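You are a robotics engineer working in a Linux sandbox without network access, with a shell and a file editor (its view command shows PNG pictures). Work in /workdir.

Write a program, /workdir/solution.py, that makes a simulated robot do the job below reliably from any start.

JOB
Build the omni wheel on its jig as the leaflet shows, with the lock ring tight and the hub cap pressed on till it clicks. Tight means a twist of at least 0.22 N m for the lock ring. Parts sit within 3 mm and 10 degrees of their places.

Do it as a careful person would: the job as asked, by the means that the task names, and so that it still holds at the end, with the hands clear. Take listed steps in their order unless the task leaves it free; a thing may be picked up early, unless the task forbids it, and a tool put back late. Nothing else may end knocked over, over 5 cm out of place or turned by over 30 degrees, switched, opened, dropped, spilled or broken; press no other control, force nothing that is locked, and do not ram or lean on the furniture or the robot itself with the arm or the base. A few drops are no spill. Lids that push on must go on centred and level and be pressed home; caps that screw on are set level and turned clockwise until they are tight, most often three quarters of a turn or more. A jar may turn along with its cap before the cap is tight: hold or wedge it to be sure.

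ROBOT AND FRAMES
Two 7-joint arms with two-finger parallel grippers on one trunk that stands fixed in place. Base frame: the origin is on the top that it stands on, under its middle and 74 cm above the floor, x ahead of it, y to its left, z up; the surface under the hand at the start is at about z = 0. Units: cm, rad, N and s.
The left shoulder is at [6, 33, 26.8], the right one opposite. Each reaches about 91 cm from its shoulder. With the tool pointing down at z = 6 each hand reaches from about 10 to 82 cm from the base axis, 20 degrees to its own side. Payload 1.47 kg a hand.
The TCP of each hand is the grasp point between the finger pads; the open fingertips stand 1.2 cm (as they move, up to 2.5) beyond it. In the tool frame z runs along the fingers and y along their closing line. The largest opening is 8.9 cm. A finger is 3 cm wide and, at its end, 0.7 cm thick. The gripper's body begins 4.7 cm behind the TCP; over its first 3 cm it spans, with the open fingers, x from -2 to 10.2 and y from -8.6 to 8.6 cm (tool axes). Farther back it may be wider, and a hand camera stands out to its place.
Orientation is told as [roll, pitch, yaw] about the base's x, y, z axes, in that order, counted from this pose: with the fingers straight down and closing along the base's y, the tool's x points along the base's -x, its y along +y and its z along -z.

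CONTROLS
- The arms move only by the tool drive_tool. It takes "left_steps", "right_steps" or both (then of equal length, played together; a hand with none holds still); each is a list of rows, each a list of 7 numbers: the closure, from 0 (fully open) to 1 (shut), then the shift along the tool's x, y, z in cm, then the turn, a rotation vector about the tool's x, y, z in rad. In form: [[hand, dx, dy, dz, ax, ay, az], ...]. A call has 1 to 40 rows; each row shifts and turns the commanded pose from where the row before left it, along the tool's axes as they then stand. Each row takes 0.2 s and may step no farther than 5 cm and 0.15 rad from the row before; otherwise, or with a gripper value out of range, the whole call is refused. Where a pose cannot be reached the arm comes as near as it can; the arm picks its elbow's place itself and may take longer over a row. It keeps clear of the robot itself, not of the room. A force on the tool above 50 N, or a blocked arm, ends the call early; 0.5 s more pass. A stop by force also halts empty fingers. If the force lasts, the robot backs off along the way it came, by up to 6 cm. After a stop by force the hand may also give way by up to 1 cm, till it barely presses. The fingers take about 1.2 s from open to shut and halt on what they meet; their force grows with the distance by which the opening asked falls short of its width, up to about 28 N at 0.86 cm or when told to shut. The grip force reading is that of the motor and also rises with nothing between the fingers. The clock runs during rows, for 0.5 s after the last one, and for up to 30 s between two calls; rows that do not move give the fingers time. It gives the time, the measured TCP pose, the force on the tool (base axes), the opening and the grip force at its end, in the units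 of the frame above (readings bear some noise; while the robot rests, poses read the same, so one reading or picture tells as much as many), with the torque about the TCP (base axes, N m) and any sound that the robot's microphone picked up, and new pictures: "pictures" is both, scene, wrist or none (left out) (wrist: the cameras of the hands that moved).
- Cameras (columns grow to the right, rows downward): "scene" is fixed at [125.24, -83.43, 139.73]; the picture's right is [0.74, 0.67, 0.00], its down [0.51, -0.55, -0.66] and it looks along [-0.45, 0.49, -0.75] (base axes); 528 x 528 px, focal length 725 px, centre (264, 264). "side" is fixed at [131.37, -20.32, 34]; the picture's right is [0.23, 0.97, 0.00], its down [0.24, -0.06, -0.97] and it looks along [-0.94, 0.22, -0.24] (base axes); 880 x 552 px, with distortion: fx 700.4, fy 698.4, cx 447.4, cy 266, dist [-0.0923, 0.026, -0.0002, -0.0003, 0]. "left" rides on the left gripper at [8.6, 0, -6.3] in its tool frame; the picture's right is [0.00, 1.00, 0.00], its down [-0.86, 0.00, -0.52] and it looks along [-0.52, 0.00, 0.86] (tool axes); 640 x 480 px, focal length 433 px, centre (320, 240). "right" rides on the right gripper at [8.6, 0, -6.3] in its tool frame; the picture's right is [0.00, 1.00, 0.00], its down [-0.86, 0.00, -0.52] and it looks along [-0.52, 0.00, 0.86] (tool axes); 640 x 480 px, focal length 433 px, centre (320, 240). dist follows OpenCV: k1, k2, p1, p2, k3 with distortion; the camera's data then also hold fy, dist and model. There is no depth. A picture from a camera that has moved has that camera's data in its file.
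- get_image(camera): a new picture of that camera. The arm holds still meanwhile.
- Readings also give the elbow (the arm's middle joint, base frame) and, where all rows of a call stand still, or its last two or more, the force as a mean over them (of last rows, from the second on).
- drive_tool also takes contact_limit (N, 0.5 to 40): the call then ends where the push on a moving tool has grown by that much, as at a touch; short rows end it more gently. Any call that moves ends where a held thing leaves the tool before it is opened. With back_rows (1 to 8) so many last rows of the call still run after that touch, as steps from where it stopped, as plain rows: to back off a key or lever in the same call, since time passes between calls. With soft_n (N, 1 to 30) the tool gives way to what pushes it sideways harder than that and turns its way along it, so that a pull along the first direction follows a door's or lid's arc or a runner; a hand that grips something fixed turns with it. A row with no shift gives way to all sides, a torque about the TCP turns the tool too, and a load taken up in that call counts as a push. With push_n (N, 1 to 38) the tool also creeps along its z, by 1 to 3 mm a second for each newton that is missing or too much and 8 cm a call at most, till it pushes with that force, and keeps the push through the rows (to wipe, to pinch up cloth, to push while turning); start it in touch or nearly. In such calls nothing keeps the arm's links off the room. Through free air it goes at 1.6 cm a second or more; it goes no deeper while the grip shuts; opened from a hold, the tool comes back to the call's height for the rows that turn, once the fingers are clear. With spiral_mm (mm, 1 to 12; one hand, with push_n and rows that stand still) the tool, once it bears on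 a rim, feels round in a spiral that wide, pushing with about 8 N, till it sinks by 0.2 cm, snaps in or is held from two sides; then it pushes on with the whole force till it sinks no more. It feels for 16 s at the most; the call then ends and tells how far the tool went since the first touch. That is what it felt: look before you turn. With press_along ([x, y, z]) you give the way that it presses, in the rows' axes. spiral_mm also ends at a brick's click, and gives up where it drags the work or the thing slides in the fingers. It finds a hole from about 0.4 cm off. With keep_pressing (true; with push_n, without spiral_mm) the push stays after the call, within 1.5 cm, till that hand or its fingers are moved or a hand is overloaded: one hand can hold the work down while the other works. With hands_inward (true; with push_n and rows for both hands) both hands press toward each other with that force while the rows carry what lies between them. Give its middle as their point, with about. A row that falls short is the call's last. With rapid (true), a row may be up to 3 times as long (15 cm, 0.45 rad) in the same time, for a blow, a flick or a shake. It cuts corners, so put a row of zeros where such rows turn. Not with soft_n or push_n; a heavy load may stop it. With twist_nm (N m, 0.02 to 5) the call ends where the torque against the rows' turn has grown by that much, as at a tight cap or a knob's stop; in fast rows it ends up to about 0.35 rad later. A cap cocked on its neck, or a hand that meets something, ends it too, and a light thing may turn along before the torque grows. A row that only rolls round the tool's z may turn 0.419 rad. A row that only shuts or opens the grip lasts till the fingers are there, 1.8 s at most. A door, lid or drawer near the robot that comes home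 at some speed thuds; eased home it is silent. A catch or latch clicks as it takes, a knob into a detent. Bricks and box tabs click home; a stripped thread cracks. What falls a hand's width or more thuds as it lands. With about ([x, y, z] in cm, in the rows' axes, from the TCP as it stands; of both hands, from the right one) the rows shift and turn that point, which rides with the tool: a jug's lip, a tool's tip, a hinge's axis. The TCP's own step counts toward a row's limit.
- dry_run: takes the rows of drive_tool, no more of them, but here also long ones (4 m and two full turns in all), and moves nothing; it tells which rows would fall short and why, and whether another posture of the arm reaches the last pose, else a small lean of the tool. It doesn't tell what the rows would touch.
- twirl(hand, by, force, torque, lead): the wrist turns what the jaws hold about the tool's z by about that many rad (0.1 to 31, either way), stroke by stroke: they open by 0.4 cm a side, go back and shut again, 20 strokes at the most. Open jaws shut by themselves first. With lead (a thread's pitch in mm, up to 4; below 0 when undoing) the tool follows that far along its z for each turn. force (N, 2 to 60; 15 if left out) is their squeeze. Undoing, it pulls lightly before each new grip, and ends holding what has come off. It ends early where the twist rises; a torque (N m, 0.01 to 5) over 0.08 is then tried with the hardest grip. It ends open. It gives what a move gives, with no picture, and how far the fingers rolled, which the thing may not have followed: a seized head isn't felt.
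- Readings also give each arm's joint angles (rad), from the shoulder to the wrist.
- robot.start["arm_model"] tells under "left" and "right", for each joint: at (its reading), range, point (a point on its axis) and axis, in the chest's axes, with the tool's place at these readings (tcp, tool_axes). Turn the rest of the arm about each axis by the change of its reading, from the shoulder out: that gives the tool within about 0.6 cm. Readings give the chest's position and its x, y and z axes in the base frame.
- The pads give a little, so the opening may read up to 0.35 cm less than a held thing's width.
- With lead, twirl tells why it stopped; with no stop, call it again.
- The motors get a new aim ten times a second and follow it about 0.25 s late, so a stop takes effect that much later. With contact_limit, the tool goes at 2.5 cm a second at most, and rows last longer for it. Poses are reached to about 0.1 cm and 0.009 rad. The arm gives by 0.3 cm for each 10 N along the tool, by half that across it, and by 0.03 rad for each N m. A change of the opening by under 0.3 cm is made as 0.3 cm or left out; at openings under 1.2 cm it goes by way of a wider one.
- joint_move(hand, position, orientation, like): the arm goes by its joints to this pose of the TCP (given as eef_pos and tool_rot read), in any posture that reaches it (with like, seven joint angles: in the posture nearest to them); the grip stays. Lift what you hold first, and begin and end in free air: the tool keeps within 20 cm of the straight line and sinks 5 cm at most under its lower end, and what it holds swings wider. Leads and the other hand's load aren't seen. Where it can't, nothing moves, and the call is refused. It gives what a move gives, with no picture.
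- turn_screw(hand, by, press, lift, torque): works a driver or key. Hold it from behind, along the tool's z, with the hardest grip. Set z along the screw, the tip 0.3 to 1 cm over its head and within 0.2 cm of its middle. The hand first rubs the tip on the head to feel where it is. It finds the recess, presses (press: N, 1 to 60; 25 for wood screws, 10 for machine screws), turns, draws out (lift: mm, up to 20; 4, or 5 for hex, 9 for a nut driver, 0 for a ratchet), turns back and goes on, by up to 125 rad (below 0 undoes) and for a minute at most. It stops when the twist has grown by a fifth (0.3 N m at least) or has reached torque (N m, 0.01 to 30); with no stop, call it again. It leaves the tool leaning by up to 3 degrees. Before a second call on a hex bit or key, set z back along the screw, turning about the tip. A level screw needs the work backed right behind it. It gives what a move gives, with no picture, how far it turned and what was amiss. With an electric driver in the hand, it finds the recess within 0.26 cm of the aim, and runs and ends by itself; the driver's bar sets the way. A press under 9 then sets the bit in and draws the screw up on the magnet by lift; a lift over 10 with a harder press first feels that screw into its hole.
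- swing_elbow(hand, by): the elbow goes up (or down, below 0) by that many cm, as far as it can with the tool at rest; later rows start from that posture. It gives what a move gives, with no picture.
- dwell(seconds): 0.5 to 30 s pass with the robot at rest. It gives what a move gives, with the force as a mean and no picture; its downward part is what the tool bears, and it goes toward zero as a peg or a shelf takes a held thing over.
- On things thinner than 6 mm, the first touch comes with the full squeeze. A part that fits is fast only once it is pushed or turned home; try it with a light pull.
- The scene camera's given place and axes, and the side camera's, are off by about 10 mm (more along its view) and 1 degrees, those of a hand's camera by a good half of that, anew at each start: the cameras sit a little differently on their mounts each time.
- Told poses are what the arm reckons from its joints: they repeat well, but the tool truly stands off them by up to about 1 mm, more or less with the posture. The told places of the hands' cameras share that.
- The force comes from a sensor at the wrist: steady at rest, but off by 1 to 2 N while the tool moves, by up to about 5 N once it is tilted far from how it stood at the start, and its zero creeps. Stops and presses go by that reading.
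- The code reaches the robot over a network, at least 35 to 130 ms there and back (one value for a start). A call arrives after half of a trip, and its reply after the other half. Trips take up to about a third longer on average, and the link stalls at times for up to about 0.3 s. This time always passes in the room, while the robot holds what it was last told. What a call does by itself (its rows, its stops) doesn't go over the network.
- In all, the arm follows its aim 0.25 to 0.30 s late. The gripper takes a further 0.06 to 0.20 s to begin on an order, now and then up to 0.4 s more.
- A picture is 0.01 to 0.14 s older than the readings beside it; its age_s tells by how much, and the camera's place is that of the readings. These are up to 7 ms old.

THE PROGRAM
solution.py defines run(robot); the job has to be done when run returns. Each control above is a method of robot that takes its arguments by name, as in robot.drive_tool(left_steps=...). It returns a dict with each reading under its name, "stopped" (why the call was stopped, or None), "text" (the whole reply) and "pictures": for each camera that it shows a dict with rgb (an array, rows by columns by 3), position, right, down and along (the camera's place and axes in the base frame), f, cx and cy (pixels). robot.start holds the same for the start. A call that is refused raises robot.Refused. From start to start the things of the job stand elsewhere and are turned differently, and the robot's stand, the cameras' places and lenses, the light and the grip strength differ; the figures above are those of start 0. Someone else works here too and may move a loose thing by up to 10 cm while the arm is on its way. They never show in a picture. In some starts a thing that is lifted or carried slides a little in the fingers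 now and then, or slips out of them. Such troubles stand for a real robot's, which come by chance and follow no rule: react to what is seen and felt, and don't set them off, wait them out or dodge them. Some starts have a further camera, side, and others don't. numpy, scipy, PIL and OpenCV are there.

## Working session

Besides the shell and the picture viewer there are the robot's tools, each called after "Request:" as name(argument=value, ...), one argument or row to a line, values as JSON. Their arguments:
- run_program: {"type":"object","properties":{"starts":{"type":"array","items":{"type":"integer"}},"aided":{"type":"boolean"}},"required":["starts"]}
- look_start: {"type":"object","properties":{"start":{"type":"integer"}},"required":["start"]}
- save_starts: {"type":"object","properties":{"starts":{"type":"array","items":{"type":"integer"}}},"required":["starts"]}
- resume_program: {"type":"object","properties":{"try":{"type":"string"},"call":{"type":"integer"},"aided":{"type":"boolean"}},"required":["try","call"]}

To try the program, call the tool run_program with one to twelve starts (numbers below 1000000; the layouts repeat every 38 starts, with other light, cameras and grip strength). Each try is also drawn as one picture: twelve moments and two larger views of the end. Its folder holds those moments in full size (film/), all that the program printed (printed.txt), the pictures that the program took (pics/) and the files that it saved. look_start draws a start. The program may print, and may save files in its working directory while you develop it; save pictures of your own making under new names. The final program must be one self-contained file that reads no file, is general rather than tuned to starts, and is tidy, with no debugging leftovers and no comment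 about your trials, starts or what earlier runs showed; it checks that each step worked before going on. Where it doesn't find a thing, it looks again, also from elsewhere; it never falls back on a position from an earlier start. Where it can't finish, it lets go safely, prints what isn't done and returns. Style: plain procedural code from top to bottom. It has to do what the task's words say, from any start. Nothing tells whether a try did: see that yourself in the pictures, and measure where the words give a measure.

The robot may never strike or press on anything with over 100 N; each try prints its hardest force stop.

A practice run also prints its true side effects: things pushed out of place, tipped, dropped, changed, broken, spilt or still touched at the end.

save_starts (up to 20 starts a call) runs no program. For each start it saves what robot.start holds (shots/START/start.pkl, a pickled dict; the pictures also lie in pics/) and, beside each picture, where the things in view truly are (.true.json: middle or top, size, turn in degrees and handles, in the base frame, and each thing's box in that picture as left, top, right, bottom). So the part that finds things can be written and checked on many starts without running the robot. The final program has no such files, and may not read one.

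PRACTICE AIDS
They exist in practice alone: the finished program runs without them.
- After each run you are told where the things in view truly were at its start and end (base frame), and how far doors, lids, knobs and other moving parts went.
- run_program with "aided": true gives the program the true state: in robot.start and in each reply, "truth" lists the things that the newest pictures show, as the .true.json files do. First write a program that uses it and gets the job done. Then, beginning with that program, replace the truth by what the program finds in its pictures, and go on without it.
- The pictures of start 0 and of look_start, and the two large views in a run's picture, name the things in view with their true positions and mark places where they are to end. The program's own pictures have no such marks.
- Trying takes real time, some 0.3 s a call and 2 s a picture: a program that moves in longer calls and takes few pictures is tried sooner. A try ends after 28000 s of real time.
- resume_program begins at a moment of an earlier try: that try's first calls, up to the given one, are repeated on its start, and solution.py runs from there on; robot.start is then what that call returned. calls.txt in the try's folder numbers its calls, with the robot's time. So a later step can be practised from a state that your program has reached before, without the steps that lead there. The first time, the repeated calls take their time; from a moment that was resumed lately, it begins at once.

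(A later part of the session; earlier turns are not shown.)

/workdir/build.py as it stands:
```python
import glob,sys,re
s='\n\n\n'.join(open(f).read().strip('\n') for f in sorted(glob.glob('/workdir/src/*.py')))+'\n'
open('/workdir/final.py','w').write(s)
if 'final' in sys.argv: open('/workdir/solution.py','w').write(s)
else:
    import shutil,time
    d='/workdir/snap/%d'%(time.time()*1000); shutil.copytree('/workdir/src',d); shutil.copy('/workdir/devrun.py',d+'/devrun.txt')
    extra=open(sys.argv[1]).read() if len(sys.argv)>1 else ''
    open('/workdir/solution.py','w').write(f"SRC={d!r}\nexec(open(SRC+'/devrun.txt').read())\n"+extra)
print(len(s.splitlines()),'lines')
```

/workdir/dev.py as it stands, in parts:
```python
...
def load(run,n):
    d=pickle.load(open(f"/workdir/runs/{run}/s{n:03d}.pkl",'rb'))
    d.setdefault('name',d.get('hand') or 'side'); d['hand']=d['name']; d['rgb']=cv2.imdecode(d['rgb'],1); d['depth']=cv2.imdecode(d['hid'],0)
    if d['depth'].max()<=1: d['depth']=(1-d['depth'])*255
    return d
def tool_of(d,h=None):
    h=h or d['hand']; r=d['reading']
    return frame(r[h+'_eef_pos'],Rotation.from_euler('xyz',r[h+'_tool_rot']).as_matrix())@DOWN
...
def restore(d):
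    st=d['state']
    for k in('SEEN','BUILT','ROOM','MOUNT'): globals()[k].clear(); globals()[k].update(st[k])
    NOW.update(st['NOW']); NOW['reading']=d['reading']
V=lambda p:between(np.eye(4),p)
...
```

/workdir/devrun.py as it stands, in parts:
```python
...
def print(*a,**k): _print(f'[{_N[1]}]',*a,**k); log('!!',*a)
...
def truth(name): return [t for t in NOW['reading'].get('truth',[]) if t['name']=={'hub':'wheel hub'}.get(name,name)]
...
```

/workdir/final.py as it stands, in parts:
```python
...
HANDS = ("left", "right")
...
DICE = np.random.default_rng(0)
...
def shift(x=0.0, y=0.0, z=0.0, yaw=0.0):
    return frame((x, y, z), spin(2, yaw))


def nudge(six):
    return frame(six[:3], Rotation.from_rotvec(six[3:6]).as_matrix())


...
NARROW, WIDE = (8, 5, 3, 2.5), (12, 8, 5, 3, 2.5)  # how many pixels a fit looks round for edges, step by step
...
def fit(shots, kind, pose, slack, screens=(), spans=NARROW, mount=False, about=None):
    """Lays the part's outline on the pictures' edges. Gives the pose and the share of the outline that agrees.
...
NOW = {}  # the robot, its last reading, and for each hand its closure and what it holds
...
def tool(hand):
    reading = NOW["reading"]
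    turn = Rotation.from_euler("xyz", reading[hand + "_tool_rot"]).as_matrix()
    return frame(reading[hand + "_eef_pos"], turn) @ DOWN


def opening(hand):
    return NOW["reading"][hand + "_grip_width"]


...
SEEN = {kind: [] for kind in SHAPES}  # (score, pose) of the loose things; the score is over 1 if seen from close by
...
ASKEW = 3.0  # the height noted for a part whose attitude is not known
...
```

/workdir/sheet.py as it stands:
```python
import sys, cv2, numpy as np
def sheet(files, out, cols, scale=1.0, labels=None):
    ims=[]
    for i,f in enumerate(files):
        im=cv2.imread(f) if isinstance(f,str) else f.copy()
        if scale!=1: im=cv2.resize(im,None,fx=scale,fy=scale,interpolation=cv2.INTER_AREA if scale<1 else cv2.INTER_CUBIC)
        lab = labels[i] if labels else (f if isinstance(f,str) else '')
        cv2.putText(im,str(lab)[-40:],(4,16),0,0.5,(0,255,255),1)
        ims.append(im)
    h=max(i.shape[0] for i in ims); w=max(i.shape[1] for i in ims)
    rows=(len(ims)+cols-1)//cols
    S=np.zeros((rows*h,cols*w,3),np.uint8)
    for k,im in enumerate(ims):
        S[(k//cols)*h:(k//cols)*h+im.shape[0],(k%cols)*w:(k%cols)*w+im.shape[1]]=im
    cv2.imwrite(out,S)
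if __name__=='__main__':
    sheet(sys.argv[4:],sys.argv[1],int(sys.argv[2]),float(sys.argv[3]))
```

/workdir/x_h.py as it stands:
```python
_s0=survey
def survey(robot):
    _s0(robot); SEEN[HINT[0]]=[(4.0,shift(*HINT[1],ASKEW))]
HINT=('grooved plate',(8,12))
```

View /workdir/runs/048_start2022/film.png

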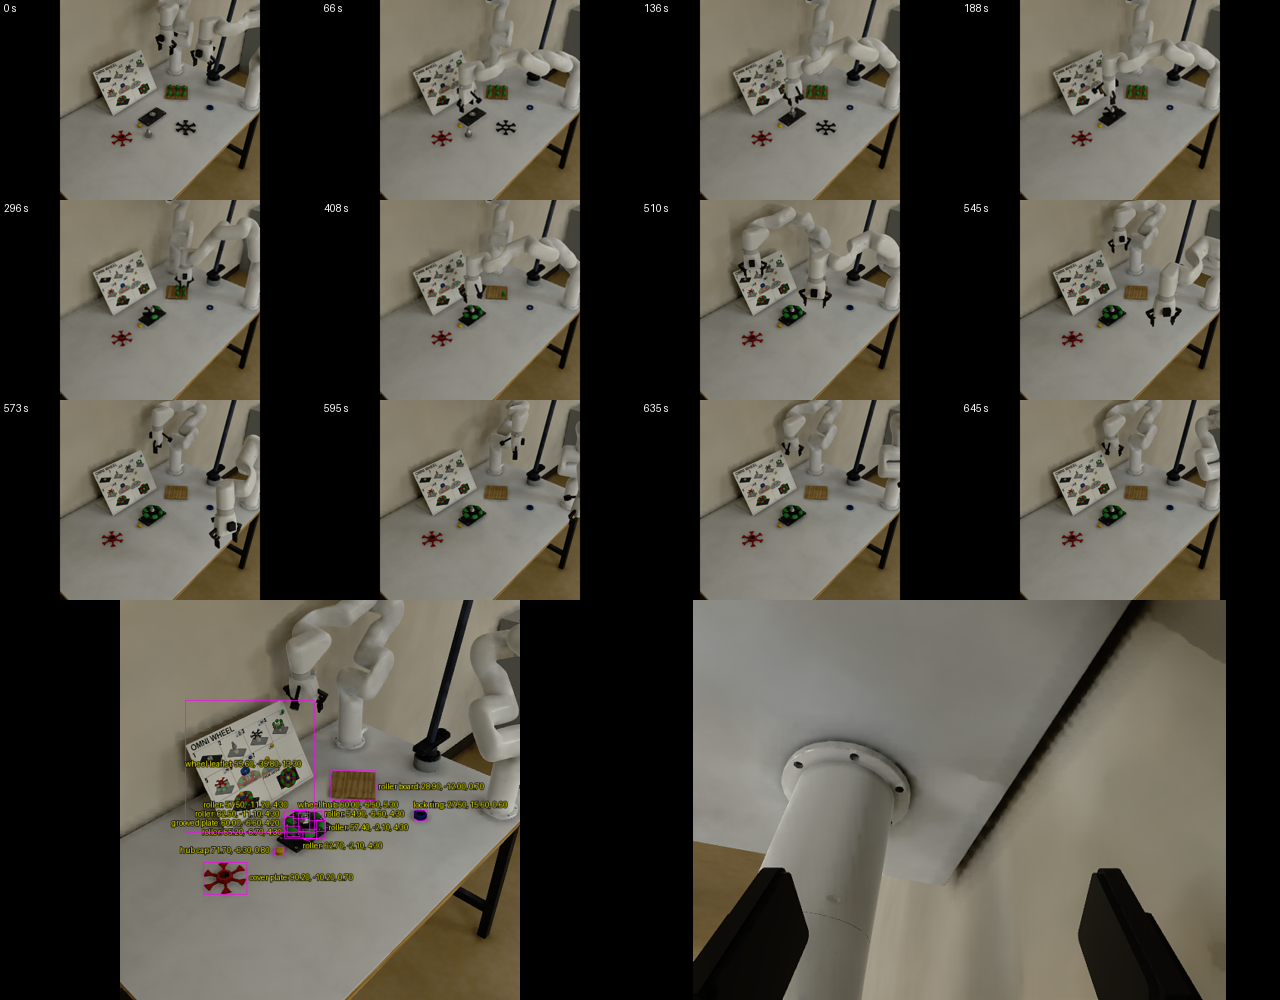

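View /workdir/runs/048_start2023/film.png

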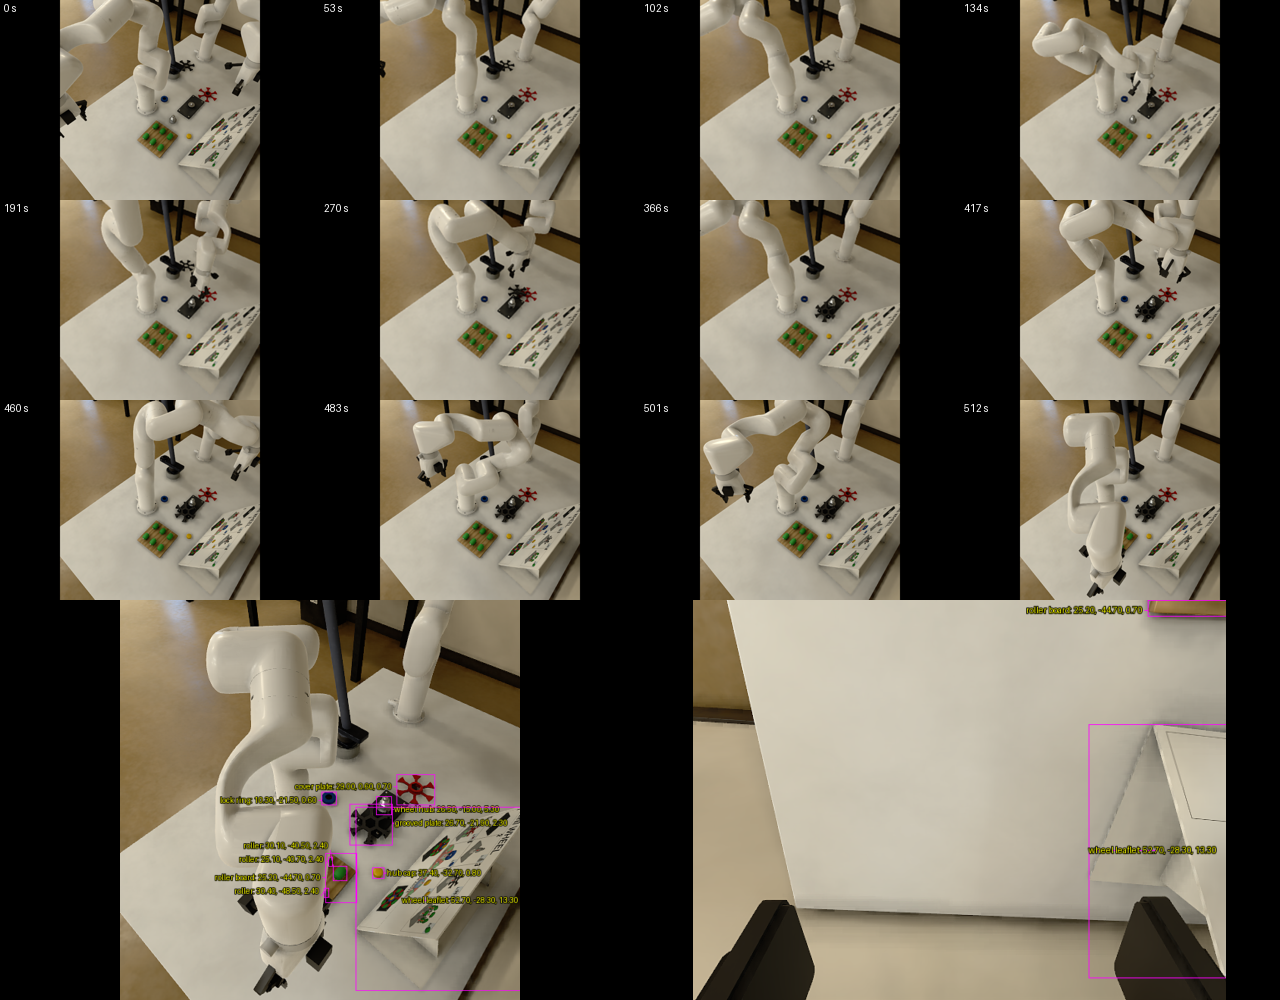

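```bash
cd /workdir; ls runs/048_start2023 runs/048_start2023/pics | head -120 | tr '\n' ' '; cat res.sh; cat x_seen.py; cat x_res.py; cat dev.py; cat ed.py; cat t23.py
```

```text
runs/048_start2023: calls.txt film film.png pics printed.txt solution.py  runs/048_start2023/pics: 000_left.json 000_left.png 000_right.json 000_right.png 000_scene.json 000_scene.png 000_side.json 000_side.png 005_left.json 005_left.png 021_left.json 021_left.png 031_left.json 031_left.png 036_left.json 036_left.png 039_left.json 039_left.png 043_left.json 043_left.png 046_left.json 046_left.png 052_left.json 052_left.png 068_right.json 068_right.png 071_right.json 071_right.png 075_right.json 075_right.png 078_right.json 078_right.png 089_left.json 089_left.png 095_left.json 095_left.png 101_left.json 101_left.png 105_left.json 105_left.png 109_left.json 109_left.png 118_left.json 118_left.png 121_left.json 121_left.png 124_left.json 124_left.png 137_right.json 137_right.png 145_right.json 145_right.png 150_right.json 150_right.png 158_right.json 158_right.png 161_right.json 161_right.png 165_right.json 165_right.png 168_right.json 168_right.png 171_right.json 171_right.png 174_right.json 174_right.png 178_right.json 178_right.png 181_right.json 181_right.png 184_right.json 184_right.png 202_right.json 202_right.png 206_right.json 206_right.png 209_right.json 209_right.png 213_right.json 213_right.png 214_scene.json 214_scene.png 215_side.json 215_side.png 235_left.json 235_left.png 248_left.json 248_left.png 253_left.json 253_left.png 254_scene.json 254_scene.png 255_side.json 255_side.png 258_left.json 258_left.png 259_scene.json 259_scene.png 260_side.json 260_side.png 267_right.json 267_right.png 268_scene.json 268_scene.png 269_side.json 269_side.png 275_left.json 275_left.png 276_scene.json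 276_scene.png 277_side.json #!/bin/bash
# res.sh run shot stopkind [extra]
cd /workdir
(cat x_res.py; echo "RES=('$1',$2)
_mount3=mount
def mount(kind):
    if kind=='$3': raise Trouble('enough')
    return _mount3(kind)"; [ -n "$4" ] && cat $4) > x_exp.py; python3 build.py x_exp.py
python3 -c "import pickle; print('call',pickle.load(open('/workdir/runs/$1/s%03d.pkl'%$2,'rb'))['call'])"
_s0=survey
def survey(robot):
    _s0(robot); SEEN[HINT[0]]=[(4.0,shift(*HINT[1],ASKEW))]
def restore_from(run,n,robot):
    d=pickle.load(open(f'/workdir/runs/{run}/s{n:03d}.pkl','rb')); st=d['state']
    for k in('SEEN','BUILT','ROOM','MOUNT'): globals()[k].clear(); globals()[k].update(st[k])
    NOW.update(st['NOW']); NOW['robot']=robot; NOW['reading']=robot.start
    for h in HANDS: NOW[h]['aim']=tool(h)

def survey(robot): restore_from(*RES,robot)
import glob,pickle,json
for _f in sorted(glob.glob('/workdir/src/*.py')): exec(compile(open(_f).read(),_f,'exec'))
from sheet import sheet
np.set_printoptions(precision=3,suppress=True,linewidth=170)
def old_shot(pic,hand,width=8.88):
    cam=frame(pic['position'],Rotation.from_matrix(np.c_[pic['right'],pic['down'],pic['along']]).as_matrix())
    s=dict(rgb=pic['rgb'],camera=cam,hand=hand,focal=np.array([pic['f'],pic.get('fy',pic['f'])]),centre=np.array([pic['cx'],pic['cy']])-.5,dist=pic.get('dist',[0,0]))
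    s['hidden']=np.zeros(pic['rgb'].shape[:2],np.uint8)
    if hand: s['hidden'][320:,:175]=1; s['hidden'][320:,480:]=1
    return s
def overlay(shot,items,sc=2,half=None,screens=(),gam=.7):
    im=cv2.resize(((shot['rgb'][:,:,::-1]/255.)**gam*280).clip(0,255).astype(np.uint8),None,fx=sc,fy=sc,interpolation=cv2.INTER_CUBIC)
    for kind,pose in items:
        p,n,t,f=edges(shot,kind,pose,2.5,screens)
        if len(p)==0: continue
        uv=project(shot,apply(pose,p))
        for a,b,ok in zip(uv,t,f):
            cv2.circle(im,tuple((((a+.5)*sc-.5)*16).astype(int)),14,(0,255,255) if ok and np.linalg.norm(a-b)<1.2 else (255,0,255),-1,cv2.LINE_AA,4)
    if half:
        u,v=(project(shot,apply(items[0][1],[[0,0,1.]]))[0]*sc); im=cv2.getRectSubPix(im,(int(2*half*sc),)*2,(float(u),float(v)))
    return im
def load(run,n):
    d=pickle.load(open(f"/workdir/runs/{run}/s{n:03d}.pkl",'rb'))
    d.setdefault('name',d.get('hand') or 'side'); d['hand']=d['name']; d['rgb']=cv2.imdecode(d['rgb'],1); d['depth']=cv2.imdecode(d['hid'],0)
    if d['depth'].max()<=1: d['depth']=(1-d['depth'])*255
    return d
def tool_of(d,h=None):
    h=h or d['hand']; r=d['reading']
    return frame(r[h+'_eef_pos'],Rotation.from_euler('xyz',r[h+'_tool_rot']).as_matrix())@DOWN
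def start(n):
    st=pickle.load(open(f'/workdir/shots/{n}/start.pkl','rb')); NOW['reading']=st
    for h in HANDS: NOW[h]={'closure':0,'load':None}
    for h in MOUNT: MOUNT[h]=np.zeros(6)
    return st
def things(n):
    T={}
    for f in glob.glob(f'/workdir/shots/{n}/pics/*.true.json'):
        for t in json.load(open(f))['things']: T[(t['name'],tuple(t['centre']))]=t
    return list(T.values())
def restore(d):
    st=d['state']
    for k in('SEEN','BUILT','ROOM','MOUNT'): globals()[k].clear(); globals()[k].update(st[k])
    NOW.update(st['NOW']); NOW['reading']=d['reading']
V=lambda p:between(np.eye(4),p)
def P4(p): return '(%.2f %.2f %.2f y%.1f t%.1f)'%(*p[:3,3],np.degrees(heading(p)),np.degrees(np.arccos(np.clip(abs(p[2,2]),0,1))))
def tp(d,kind,near=None):
    T=[t for t in d['reading'].get('truth',[]) if t['name']=={'hub':'wheel hub'}.get(kind,kind)]
    if not T: return None
    t=min(T,key=lambda t:np.hypot(t['centre'][0]-near[0],t['centre'][1]-near[1])) if near is not None else T[0]
    return shift(*t['centre'][:2],t['centre'][2] if kind=='roller' else t['foot_top_z'][0],np.radians(t['yaw']+90*(kind=='roller')))
def sub(f,a,b):
    f=f if '/' in f or f.endswith('.py') else [x for x in __import__('glob').glob('/workdir/src/*.py') if x.split('/')[-1][0]==f][0]
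    s=open(f).read(); assert s.count(a)==1,(f,s.count(a),a); open(f,'w').write(s.replace(a,b))
def swap(f,name,new):
    """replace a top-level function"""
    import re
    f=[x for x in __import__('glob').glob('/workdir/src/*.py') if x.split('/')[-1][0]==f][0]
    s=open(f).read(); m=re.search(r'^def '+name+r'\(.*?(?=^\S|\Z)',s[:],re.S|re.M)
    i=s.index('def '+name+'(') if s.startswith('def '+name+'(') else s.index('\ndef '+name+'(')+1
    m=re.compile(r'\n\n\n(?=\S)|\Z').search(s,i)
    t=s[m.start():]
    open(f,'w').write(s[:i]+new.strip('\n')+(t if t else '\n') if new.strip() else s[:i].rstrip('\n')+(t if t else '\n'))
from dev import *
import sys
ims=[]
for a in sys.argv[1:]:
    run,n=a.split(':'); d=load(run,int(n)); im=((d['rgb'][:,:,::-1]/255.)**.7*270).clip(0,255).astype(np.uint8).copy()
    im=cv2.resize(im,(560,420)); cv2.putText(im,a,(5,18),0,.55,(0,0,255),1); ims.append(im)
while len(ims)%3: ims.append(ims[0]*0)
cv2.imwrite('pics/o.png',np.vstack([np.hstack(ims[i:i+3]) for i in range(0,len(ims),3)]))
```

```bash
cd /workdir; sed -n 150,216p runs/048_start2023/calls.txt | cut -c1-110 | awk 'NR%1==0' | head -70; python3 - <<'E'
import cv2,numpy as np
ims=[]
for n in (158,161,165,168,171,174,178,181,184,202,206,209):
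    im=cv2.imread(f'runs/048_start2023/pics/{n}_right.png'); im=((im/255.)**.7*270).clip(0,255).astype(np.uint8); im=cv2.resize(im,(400,300)); cv2.putText(im,str(n),(5,18),0,.55,(0,0,255),1); ims.append(im)
cv2.imwrite('pics/o.png',np.vstack([np.hstack(ims[i:i+4]) for i in range(0,12,4)]))
E
```

```text
150 256.1 s dwell
151 256.1 s get_image
152 259.1 s joint_move
153 260.1 s dwell
154 260.1 s get_image
155 263.0 s joint_move
156 264.1 s dwell
157 264.1 s get_image
158 269.7 s drive_tool
159 271.5 s joint_move
160 273.9 s drive_tool
161 278.3 s drive_tool
162 279.9 s drive_tool
163 284.5 s drive_tool
164 286.1 s joint_move
165 287.2 s drive_tool
166 288.8 s drive_tool
167 291.3 s drive_tool
168 292.7 s drive_tool
169 294.2 s drive_tool
170 296.8 s joint_move
171 298.0 s drive_tool
172 299.1 s dwell
173 299.1 s get_image
174 302.1 s joint_move
175 303.2 s dwell
176 303.2 s get_image
177 306.1 s joint_move
178 307.2 s dwell
179 307.2 s get_image
180 308.6 s drive_tool
181 310.8 s joint_move
182 311.8 s dwell
183 311.9 s get_image
184 312.7 s get_image
185 312.7 s get_image
186 318.4 s drive_tool
187 322.5 s joint_move
188 324.4 s joint_move
189 326.2 s joint_move
190 327.9 s joint_move
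191 329.6 s joint_move
192 331.1 s joint_move
193 332.6 s joint_move
194 337.0 s joint_move
195 338.7 s joint_move
196 340.7 s joint_move
197 342.5 s joint_move
198 344.3 s joint_move
199 346.2 s joint_move
200 347.9 s joint_move
201 349.4 s joint_move
202 350.4 s dwell
203 350.5 s get_image
204 352.9 s joint_move
205 355.1 s joint_move
206 358.8 s joint_move
207 360.3 s joint_move
208 361.8 s joint_move
209 363.2 s joint_move
210 364.7 s joint_move
211 366.5 s joint_move
212 368.4 s joint_move
213 369.8 s drive_tool
214 370.9 s dwell
215 370.9 s get_image
216 373.1 s drive_tool
```

View /workdir/pics/o.png

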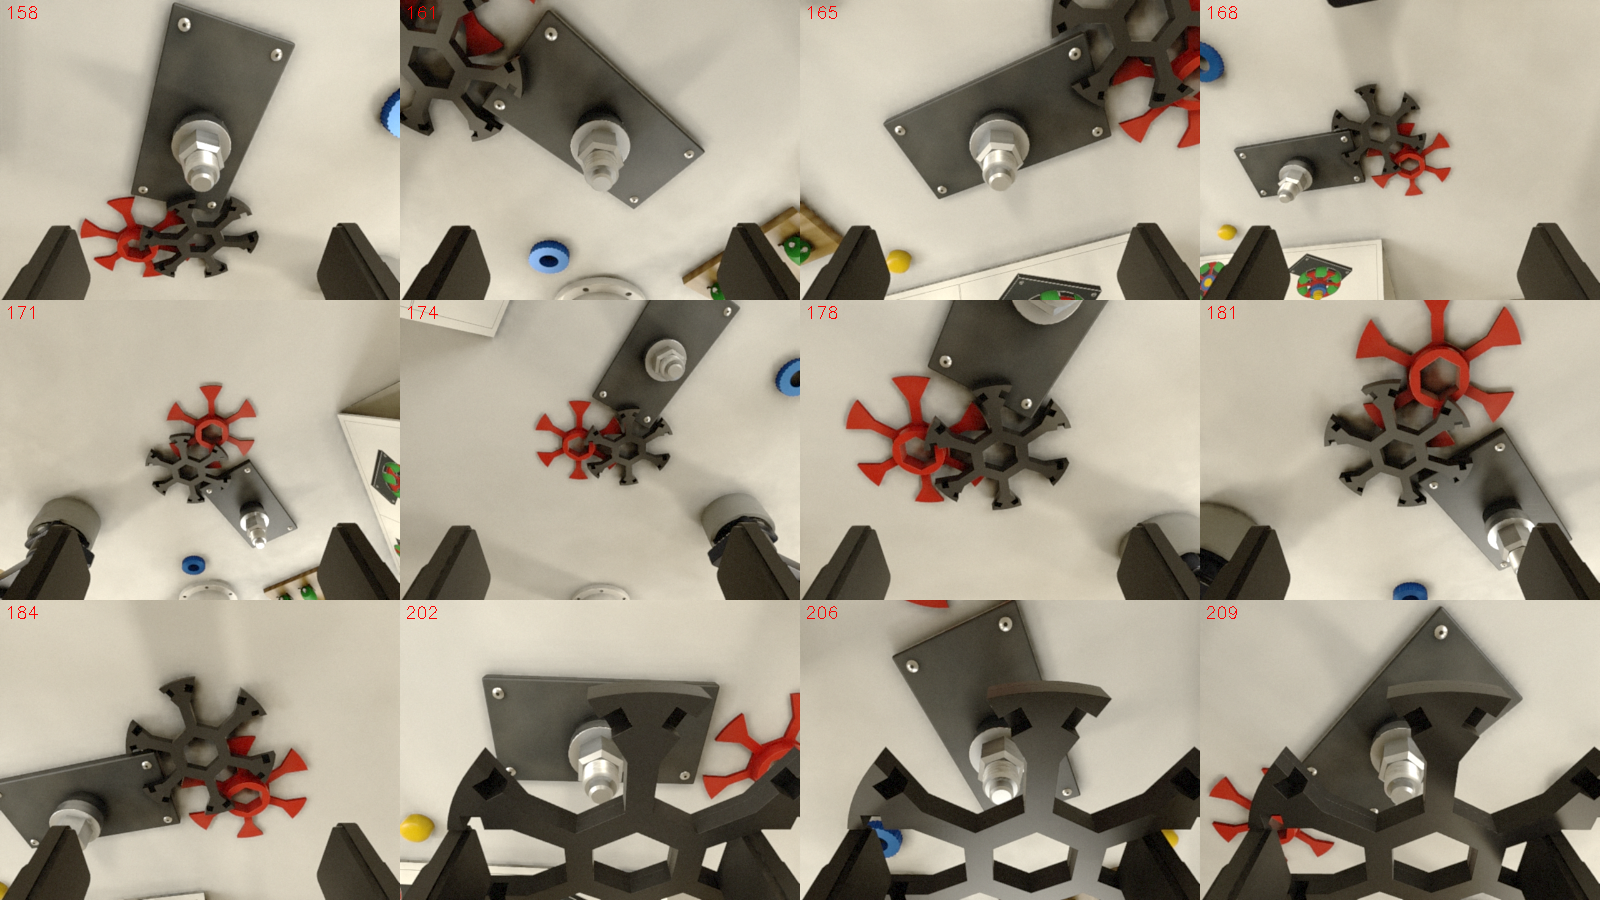

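```bash
cd /workdir; python3 build.py; echo "
_mount3=mount
def mount(kind):
    if kind=='roller' and NOW['robot'].start['pictures'] and BUILT['jig'][1][0,3]<40: raise Trouble('enough')
    return _mount3(kind)" > x_h.py; python3 build.py x_h.py
```

```text
1859 lines
1859 lines
```

Request:
run_program(
  starts=[2022,2023],
  aided=true,
)

```text
start 2022: the program ran to its end; ended at 804 s after 520 calls; force stops 0; side effects: none; picture: runs/049_start2022/film.png
truly, at the start (base frame, cm): wheel hub middle [73.9, 3.5, 2.8], turned 101.0 degrees; grooved plate middle [53.8, 15.7, 0.5], turned 68.0 degrees; cover plate middle [86.2, -6.5, 0.7], turned -156.0 degrees; roller middle [28.9, -5.5, 2.4], turned 128.0 degrees; roller middle [22.5, -10.4, 2.4], turned -52.0 degrees; roller middle [32.0, -9.4, 2.4], turned 128.0 degrees; roller middle [25.6, -14.3, 2.4], turned -52.0 degrees; roller middle [35.0, -13.4, 2.4], turned 128.0 degrees; roller middle [28.8, -18.3, 2.4], turned 128.0 degrees; lock ring middle [27.5, 15.6, 0.6], turned -124.0 degrees; hub cap middle [71.7, -6.3, 0.8], turned -167.0 degrees; roller board middle [28.8, -11.9, 0.7], turned -142.0 degrees; wheel leaflet middle [55.6, -35.8, 13.3], turned -180.0 degrees
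truly, at the end (base frame, cm): wheel hub middle [60.0, -6.5, 5.3], turned 56.0 degrees; grooved plate middle [60.0, -6.5, 4.2], turned 56.0 degrees; cover plate middle [60.0, -6.5, 5.3], turned -64.0 degrees; roller middle [57.2, -10.8, 4.3], turned 57.0 degrees; roller middle [63.0, -2.2, 4.3], turned 57.0 degrees; roller middle [62.3, -11.1, 4.3], turned 116.0 degrees; roller middle [57.7, -1.8, 4.3], turned -64.0 degrees; roller middle [65.3, -6.9, 4.3], turned 176.0 degrees; roller middle [54.8, -6.2, 4.3], turned -4.0 degrees; lock ring middle [60.0, -6.5, 6.5], turned 167.0 degrees; hub cap middle [60.0, -6.5, 8.2], turned -168.0 degrees; wheel leaflet middle [55.6, -35.8, 13.3], turned -180.0 degrees; roller board middle [28.9, -12.0, 0.7], turned -142.0 degrees
[41] hub: it has been moved
[48] hub: no free way for the left arm
[56] hub: it is not where it seemed to be
[61] hub: joint_move was refused: it found no way there; nothing moved
[63] hub: joint_move was refused: it found no way there; nothing moved
[516] The wheel is built.

start 2023: the program ran to its end; ended at 233 s after 148 calls; force stops 0; side effects: none; picture: runs/049_start2023/film.png
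truly, at the start (base frame, cm): wheel hub middle [24.3, -30.6, 2.8], turned 152.0 degrees; grooved plate middle [1.4, 14.5, 0.5], turned -104.0 degrees; cover plate middle [29.0, 0.6, 0.7], turned -153.0 degrees; roller middle [20.1, -40.9, 2.4], turned -178.0 degrees; roller middle [20.3, -48.9, 2.4], turned 2.0 degrees; roller middle [25.1, -40.7, 2.4], turned -178.0 degrees; roller middle [25.3, -48.7, 2.4], turned 2.0 degrees; roller middle [30.1, -40.5, 2.4], turned -178.0 degrees; roller middle [30.4, -48.5, 2.4], turned -178.0 degrees; lock ring middle [10.3, -21.5, 0.6], turned -13.0 degrees; hub cap middle [37.4, -32.7, 0.8], turned -145.0 degrees; wheel leaflet middle [52.7, -28.3, 13.3], turned -93.0 degrees; roller board middle [25.2, -44.7, 0.7], turned -88.0 degrees
truly, at the end (base frame, cm): wheel hub middle [26.5, -15.0, 5.3], turned 149.0 degrees; grooved plate middle [26.5, -14.9, 4.2], turned -151.0 degrees; cover plate middle [29.0, 0.6, 0.7], turned -153.0 degrees; roller middle [20.1, -40.9, 2.4], turned -178.0 degrees; roller middle [20.3, -48.9, 2.4], turned 2.0 degrees; roller middle [25.1, -40.7, 2.4], turned -178.0 degrees; roller middle [25.3, -48.7, 2.4], turned 2.0 degrees; roller middle [30.1, -40.5, 2.4], turned -178.0 degrees; roller middle [30.4, -48.5, 2.4], turned -178.0 degrees; lock ring middle [10.3, -21.5, 0.6], turned -13.0 degrees; hub cap middle [37.4, -32.7, 0.8], turned -145.0 degrees; wheel leaflet middle [52.7, -28.3, 13.3], turned -93.0 degrees; roller board middle [25.2, -44.7, 0.7], turned -88.0 degrees
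[147] Stopped: enough.
[148] Not put on: roller, cover plate, lock ring, hub cap.
```

```bash
cd /workdir; grep -n "hub done\|plan_grip grooved\|fit_round grooved" runs/049_start2023/log.txt | cut -c1-200; sed -n 118,150p runs/048_start2023/calls.txt | tr '\n' ';'; echo; grep -n "!!\|refused\|plan_grip hub" runs/049_start2022/log.txt | cut -c1-260
```

```text
34:[103 t=168 r=149] mount =========== hub done
35:[103 t=168 r=150] plan_grip grooved plate (-1.35 15.16 0.00 y17.2 t0.0) right lean 0.00 direct True q [ 0.96  0.56  0.76  2.14 -0.63  0.67  1.34]
36:[113 t=184 r=161]   fit fit_round grooved plate [21] (1.41 14.53 0.00 y16.2 t0.0) 0.81   err 0.01 0.03 0.00 yaw 0 
37:[113 t=184 r=161] fit_round grooved plate [21] (1.41 14.53 0.00 y16.2 t0.0) 0.81 mid [ 1.41 14.53  0.45] tilt 0 truth [([1.4, 14.5, 0.5], 0)] [-104.0]
38:[113 t=184 r=161] plan_grip grooved plate (1.41 14.53 0.00 y16.2 t0.0) right lean 0.00 direct True q [ 1.63  0.38  0.04  2.22 -0.03  0.54  0.88]
39:[120 t=194 r=167]   fit fit_round grooved plate [21, 22] (1.40 14.51 -0.02 y16.2 t0.0) 0.86   err 0.00 0.01 -0.02 yaw 0 
40:[120 t=194 r=167] fit_round grooved plate [21, 22] (1.40 14.51 -0.02 y16.2 t0.0) 0.86 mid [ 1.4  14.51  0.43] tilt 0 truth [([1.4, 14.5, 0.5], 0)] [-104.0]
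118 212.6 s joint_move;119 213.6 s drive_tool;120 214.6 s dwell;121 214.7 s get_image;122 215.6 s drive_tool;123 218.0 s drive_tool;124 219.6 s drive_tool;125 220.6 s dwell;126 220.7 s get_image;127 222.1 s drive_tool;128 223.8 s joint_move;129 226.4 s dwell;130 228.4 s joint_move;131 230.0 s drive_tool;132 231.1 s dwell;133 231.1 s get_image;134 234.1 s joint_move;135 235.1 s dwell;136 235.1 s get_image;137 238.1 s joint_move;138 239.2 s dwell;139 239.2 s get_image;140 240.7 s joint_move;141 241.8 s dwell;142 241.8 s get_image;143 244.5 s joint_move;144 245.6 s dwell;145 245.6 s get_image;146 248.3 s joint_move;147 249.4 s dwell;148 249.4 s get_image;149 255.0 s joint_move;150 256.1 s dwell;
5:[33 t=70 r=70] plan_grip hub (77.37 4.00 0.00 y0.0 t0.0) left lean 0.30 direct True q [ 0.37  1.12  0.01  0.93  0.05  0.79 -0.18]
13:[37 t=79 r=77] plan_grip hub (74.03 3.45 0.00 y-18.3 t0.0) left lean 0.20 direct True q [ 0.38  1.07  0.01  0.98  0.09  0.91 -0.51]
22:[41 t=84 r=82] !! hub: it has been moved
23:[43 t=87 r=85] plan_grip hub (-7.39 9.72 0.00 y0.0 t0.0) left lean -0.10 direct True q [ 2.07 -0.3   0.04  3.03 -0.12  0.33 -2.49]
24:[48 t=97 r=99] !! hub: no free way for the left arm
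25:[48 t=97 r=101] plan_grip hub (-7.39 9.72 0.00 y0.0 t0.0) right lean -0.30 direct True q [ 1.02  0.62  0.89  2.02 -0.44  1.06  0.6 ]
26:[56 t=124 r=121] !! hub: it is not where it seemed to be
27:[56 t=124 r=123] plan_grip hub (13.88 -31.49 0.00 y0.0 t0.0) right lean -0.75 direct False q [ 0.02 -0.21  0.42  2.95  0.    1.13 -0.12]
28:[57 t=129 r=126] refused right [ 0.44  0.08  0.7   2.18 -0.32  1.23  0.3 ] [ 0.21 -0.55  0.22  2.87  0.    1.55 -0.17] [-1.39  0.2  -0.01  1.8   0.01  1.14 -1.6 ]
29:[61 t=134 r=129] refused right [ 0.23 -0.44  0.34  2.74 -0.06  1.49 -0.08] [ 0.21 -0.55  0.22  2.87  0.    1.55 -0.17] [-1.39  0.2  -0.01  1.8   0.01  1.14 -1.61]
30:[61 t=134 r=129] !! hub: joint_move was refused: it found no way there; nothing moved
31:[61 t=134 r=131] plan_grip hub (13.88 -31.49 0.00 y0.0 t0.0) right lean -0.75 direct False q [ 0.02 -0.21  0.42  2.95  0.    1.13 -0.12]
32:[61 t=134 r=132] refused right [ 0.23 -0.44  0.34  2.74 -0.06  1.49 -0.08] [ 0.21 -0.55  0.22  2.87  0.    1.55 -0.17] [-1.39  0.2  -0.01  1.8   0.01  1.14 -1.61]
33:[63 t=138 r=133] refused right [ 0.21 -0.52  0.27  2.83 -0.01  1.53 -0.15] [ 0.21 -0.55  0.22  2.87  0.    1.55 -0.17] [-1.39  0.2  -0.01  1.8   0.01  1.14 -1.61]
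34:[63 t=138 r=133] !! hub: joint_move was refused: it found no way there; nothing moved
35:[65 t=138 r=138] plan_grip hub (67.84 0.41 0.00 y0.0 t0.0) left lean 0.10 direct True q [ 0.45  1.    0.02  1.07  0.09  1.02 -1.16]
43:[70 t=148 r=147] plan_grip hub (68.97 1.33 0.00 y-24.2 t0.0) left lean 0.00 direct True q [ 0.47  1.09  0.    0.9  -0.    1.15 -0.48]
377:[488 t=769 r=799] plan_grip hub cap (71.86 -6.37 0.00 y0.0 t0.0) right lean 0.00 direct True q [ 0.38  1.15  0.    0.82 -0.    1.17  0.91]
380:[492 t=774 r=803] plan_grip hub cap (71.80 -6.33 0.00 y0.0 t0.0) right lean 0.00 direct True q [ 0.39  1.15 -0.    0.83  0.    1.16  0.91]
396:[516 t=804 r=835] !! The wheel is built.
```

```bash
cd /workdir; cat > x_h.py <<'E'
HINT=('grooved plate',(23,-3))
_s0=survey
def survey(robot):
    _s0(robot); SEEN[HINT[0]]=[(4.0,shift(*HINT[1],ASKEW))]
    for h in HANDS: NOW[h].update(closure=0.0,load=None)
_sj=set_jaws
def set_jaws(hand,width):
    _sj(hand,width); r=NOW['reading']; log('jaws',hand,'asked %.2f'%width,'got',opening(hand),'F',r[hand+'_grip_force'],r[hand+'_wrist_force'],P4(tool(hand)),[(t['centre'],t['tilt'],t['yaw']) for t in truth('grooved plate')])
E
./res.sh 049_start2023 21 roller x_h.py
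```

```text
1859 lines
call 113
```

Request:
resume_program(
  try="048_start2023",
  call=157,
  aided=true,
)

```text
start 2023: the program ran to its end; ended at 382 s after 76 calls; force stops 0; side effects: none; picture: runs/050_start2023/film.png
truly, at the start (base frame, cm): wheel hub middle [24.3, -30.6, 2.8], turned 152.0 degrees; grooved plate middle [1.4, 14.5, 0.5], turned -104.0 degrees; cover plate middle [29.0, 0.6, 0.7], turned -153.0 degrees; roller middle [20.1, -40.9, 2.4], turned -178.0 degrees; roller middle [20.3, -48.9, 2.4], turned 2.0 degrees; roller middle [25.1, -40.7, 2.4], turned -178.0 degrees; roller middle [25.3, -48.7, 2.4], turned 2.0 degrees; roller middle [30.1, -40.5, 2.4], turned -178.0 degrees; roller middle [30.4, -48.5, 2.4], turned -178.0 degrees; lock ring middle [10.3, -21.5, 0.6], turned -13.0 degrees; hub cap middle [37.4, -32.7, 0.8], turned -145.0 degrees; wheel leaflet middle [52.7, -28.3, 13.3], turned -93.0 degrees; roller board middle [25.2, -44.7, 0.7], turned -88.0 degrees
truly, at the end (base frame, cm): wheel hub middle [26.5, -15.0, 5.3], turned 150.0 degrees; grooved plate middle [26.4, -15.0, 4.2], turned 150.0 degrees; cover plate middle [29.0, 0.6, 0.7], turned -153.0 degrees; roller middle [20.1, -40.9, 2.4], turned -178.0 degrees; roller middle [20.3, -48.9, 2.4], turned 2.0 degrees; roller middle [25.1, -40.7, 2.4], turned -178.0 degrees; roller middle [25.3, -48.7, 2.4], turned 2.0 degrees; roller middle [30.1, -40.5, 2.4], turned -178.0 degrees; roller middle [30.4, -48.5, 2.4], turned -178.0 degrees; lock ring middle [10.3, -21.5, 0.6], turned -13.0 degrees; hub cap middle [37.4, -32.7, 0.8], turned -145.0 degrees; wheel leaflet middle [52.7, -28.3, 13.3], turned -93.0 degrees; roller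 board middle [25.2, -44.7, 0.7], turned -88.0 degrees
[75] Stopped: enough.
[76] Not put on: roller, cover plate, lock ring, hub cap.
```

```bash
cd /workdir; grep -v "  fit " runs/050_start2023/log.txt | cut -c1-250 | head -50; for n in 184 202; do cat runs/048_start2023/pics/${n}_right.json | head -c 600; echo; done; python3 - <<'E'
import cv2,numpy as np
ims=[]
for n in (184,202):
    im=cv2.imread(f'runs/048_start2023/pics/{n}_right.png'); im=((im/255.)**.5*270).clip(0,255).astype(np.uint8); ims.append(cv2.resize(im,None,fx=1.25,fy=1.25))
cv2.imwrite('pics/o.png',np.hstack(ims))
E
```

```text
[9 t=274 r=127] hunt grooved plate 0.73 mid [23.   -2.58  0.66] tilt 3 truth [([22.8, -2.6, 1.2], 7)]
[9 t=274 r=127] polish grooved plate [1, 2, 3] 0.57 mid [22.81 -2.64  1.15] tilt 8 truth [([22.8, -2.6, 1.2], 7)]
[18 t=290 r=139] hunt grooved plate 0.80 mid [22.82 -2.62  0.98] tilt 6 truth [([22.8, -2.6, 1.2], 7)]
[18 t=290 r=140] polish grooved plate [4, 5, 6] 0.57 mid [22.79 -2.64  1.14] tilt 7 truth [([22.8, -2.6, 1.2], 7)]
[18 t=290 r=140] examine grooved plate mid [22.79 -2.64  1.24] tilt 7 truth [([22.8, -2.6, 1.2], 7)]
[18 t=290 r=140] plan_grip grooved plate (22.84 -2.63 0.79 y154.5 t7.2) right lean 0.00 direct True q [ 0.59  0.02  0.48  2.74 -0.36  0.33 -0.77]
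[19 t=296 r=142] jaws right asked 8.20 got 8.19 F 0.0 [0.2, 0.4, 0.0] (19.36 -1.10 15.52 y155.6 t0.2) [([22.8, -2.6, 1.2], 7, -145.0)]
[23 t=307 r=147] jaws right asked 5.50 got 6.84 F 27.7 [0.3, 0.6, 0.7] (22.57 -2.60 2.77 y124.3 t7.1) [([22.8, -2.6, 1.2], 7, -145.0)]
[28 t=318 r=158]     drive_tool {'contact_limit': 3} (17.22 15.11 2.06 y90.2 t0.1) F [0.2, 0.5, -0.1] T [-0.08, 0.04, -0.01] stopped in row 10 (right hand): touch
[29 t=320 r=159] jaws right asked 7.94 got 8.01 F 0.1 [0.3, 0.4, -0.3] (17.22 15.11 2.04 y90.2 t0.1) [([17.7, 15.1, 0.7], 2, -180.0)]
[30 t=321 r=159] let_go (17.22 15.06 0.07 y120.4 t0.2) up 1.00 tool (17.19 15.06 11.00 y90.2 t0.3)
[33 t=327 r=162] jaws right asked 8.88 got 8.89 F 0.0 [0.1, 0.3, -0.1] (24.87 -15.56 14.33 y-160.9 t0.0) [([17.7, 15.0, 0.5], 0, -179.0)]
[41 t=336 r=167] judge hub True [-0.05  0.04 -0.09  0.   -0.   -0.01]
[41 t=336 r=167] plan_grip grooved plate (17.22 15.06 0.00 y120.4 t0.0) right lean -0.00 direct True q [ 1.34  0.42 -0.    2.15  0.    0.57  1.86]
[42 t=338 r=168] jaws right asked 8.20 got 8.19 F 0.0 [0.0, 0.7, -0.2] (28.04 -15.85 14.33 y-30.3 t0.2) [([17.7, 15.0, 0.5], 0, -179.0)]
[45 t=340 r=171] fit_round grooved plate [10] (17.73 15.02 0.00 y1.0 t0.0) 0.82 mid [17.73 15.02  0.45] tilt 0 truth [([17.7, 15.0, 0.5], 0)] [-179.0]
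[45 t=340 r=171] plan_grip grooved plate (17.73 15.02 0.00 y1.0 t0.0) right lean 0.00 direct True q [ 1.33  0.42  0.    2.15 -0.    0.57  0.79]
[49 t=346 r=173] fit_round grooved plate [10, 11] (17.71 15.04 -0.06 y1.1 t0.0) 0.86 mid [17.71 15.04  0.39] tilt 0 truth [([17.7, 15.0, 0.5], 0)] [-179.0]
[52 t=350 r=176] jaws right asked 5.50 got 6.81 F 27.9 [-0.6, 0.5, 1.8] (17.76 15.07 2.15 y30.9 t0.1) [([17.8, 15.0, 0.5], 0, -179.0)]
[54 t=351 r=178] seen_in_hand 0.79 ()
[58 t=356 r=183] seen_in_hand 0.76 (0.6310880829015545,)
[58 t=356 r=183] check_load [ 0.02 -0.04 -0.02  0.    0.    0.  ] w 6.81
[61 t=359 r=187] seen_in_hand 0.66 (0.6310880829015545,)
[61 t=359 r=187] check_load [ 0.01 -0.02 -0.02  0.    0.    0.  ] w 6.81
[63 t=365 r=192]     drive_tool {'contact_limit': 4} (26.57 -15.03 5.84 y-0.8 t0.1) F [-0.3, 0.3, 0.3] T [-0.03, -0.05, -0.01] stopped in row 22 (right hand): touch
[63 t=365 r=192] bring (26.53 -15.08 3.70 y-30.7 t0.0) part (26.58 -15.05 3.66 y-30.9 t0.1) q [ 0.69 -0.32  0.03  2.93  0.02  0.53  0.72]
[64 t=366 r=193] jaws right asked 7.91 got 7.96 F 0.3 [-0.1, 0.3, -0.2] (26.49 -15.07 5.86 y-0.8 t0.1) [([26.4, -15.0, 4.2], 0, 150.0)]
[65 t=368 r=194] let_go (26.58 -15.05 3.66 y-30.9 t0.1) up 1.00 tool (26.50 -15.06 11.88 y-0.8 t0.1)
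[67 t=372 r=196] jaws right asked 8.88 got 8.84 F 0.0 [-0.3, 0.5, -0.1] (26.79 -16.85 15.57 y-81.1 t0.2) [([26.4, -15.0, 4.2], 0, 150.0)]
[75 t=381 r=202] judge grooved plate True [ 0.06  0.07 -0.09 -0.    0.    0.02]
[75 t=381 r=202] mount =========== grooved plate done
[75 t=381 r=202] !! Stopped: enough.
[76 t=382 r=203] !! Not put on: roller, cover plate, lock ring, hub cap.
[76 t=382 r=203] end
{"position": [10.69, 0.01, 21.78], "right": [0.2143, 0.9767, 0.0005], "down": [0.8346, -0.1833, 0.5194], "along": [0.5075, -0.1109, -0.8545], "f": 433.1, "cx": 320.0, "cy": 240.0, "age_s": 0.12}
{"position": [16.3, -15.39, 20.59], "right": [-0.0399, 0.9992, -0.0004], "down": [0.8574, 0.0344, 0.5135], "along": [0.513, 0.0202, -0.8581], "f": 433.1, "cx": 320.0, "cy": 240.0, "age_s": 0.112}
```

View /workdir/pics/o.png

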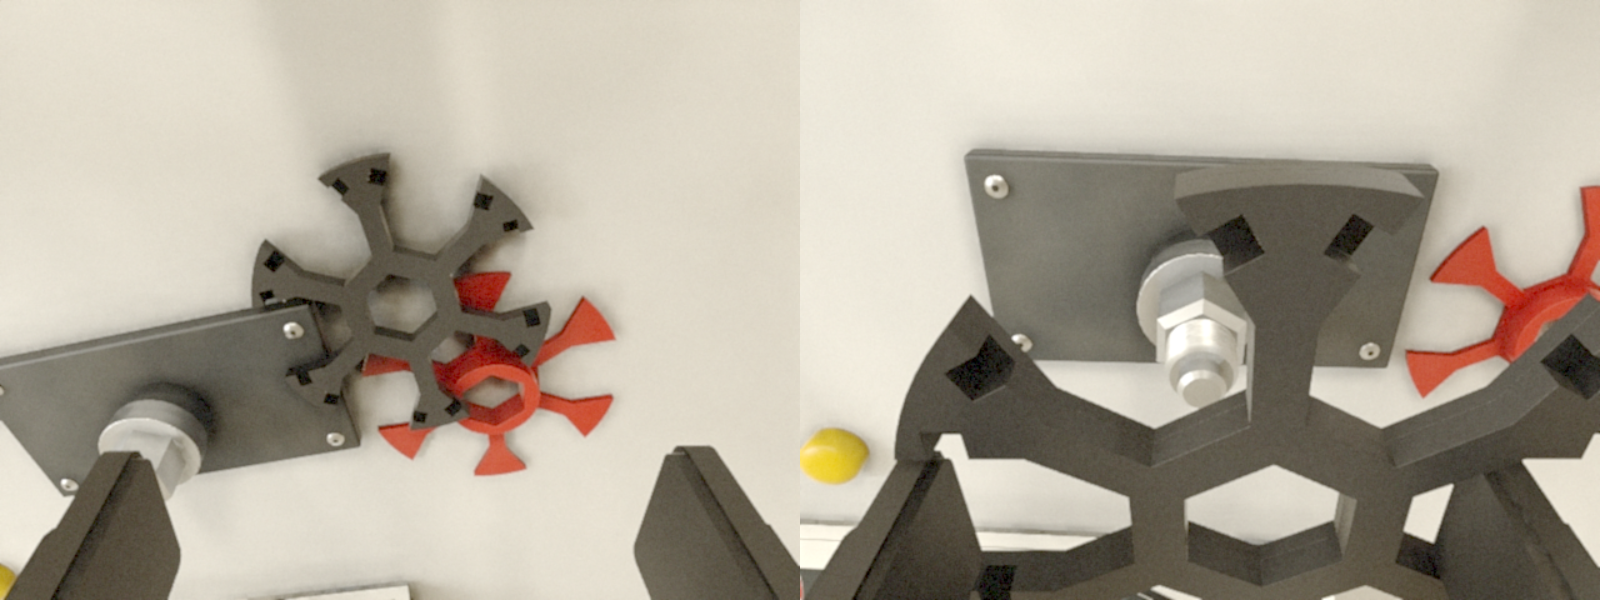

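```bash
cd /workdir; python3 - <<'E'
from dev import *
d=load('050_start2023',13)
a=((d['rgb'][:,:,::-1]/255.)**.5*270).clip(0,255).astype(np.uint8)
im=cv2.imread(f'runs/048_start2023/pics/206_right.png'); b=((im/255.)**.5*270).clip(0,255).astype(np.uint8)
cv2.imwrite('pics/o.png',cv2.resize(np.hstack([a,b]),None,fx=1.25,fy=1.25))
restore(d)
import json
# fit the hanging plate
j=json.load(open('runs/048_start2023/pics/206_right.json'))
s=dict(d); s={k:v for k,v in d.items() if k in('camera','name','focal','dist','centre','depth')}; s['rgb']=im[:,:,::-1].copy()
T=tool_of(d); L=NOW['right']['load'][1]; print(V(L))
best=(None,0)
for i in range(300):
    p=T@nudge(DICE.uniform((-.5,-.9,-1.2,-.2,-.2,-.15),(.5,.9,1.2,.2,.2,.15)))@L
    f=fit([s],'grooved plate',p,[.5,.5,.5,.1,.1,.1],(),WIDE)
    if f[1]>best[1]: best=f
print(best[1],V(np.linalg.inv(T)@best[0]@np.linalg.inv(L)), np.linalg.inv(T)@best[0], L)
E
```

```text
[ 0.019 -0.002  2.16   3.034  0.816  0.   ]
0.7665130568356375 [ 0.013  1.051 -0.68  -0.018 -0.002 -0.005] [[ 0.867  0.498  0.002  0.028]
 [ 0.497 -0.867 -0.018  1.087]
 [-0.007  0.016 -1.     1.48 ]
 [ 0.     0.     0.     1.   ]] [[ 0.865  0.501  0.     0.019]
 [ 0.501 -0.865  0.    -0.002]
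 [ 0.     0.    -1.     2.16 ]
 [ 0.     0.     0.     1.   ]]
```

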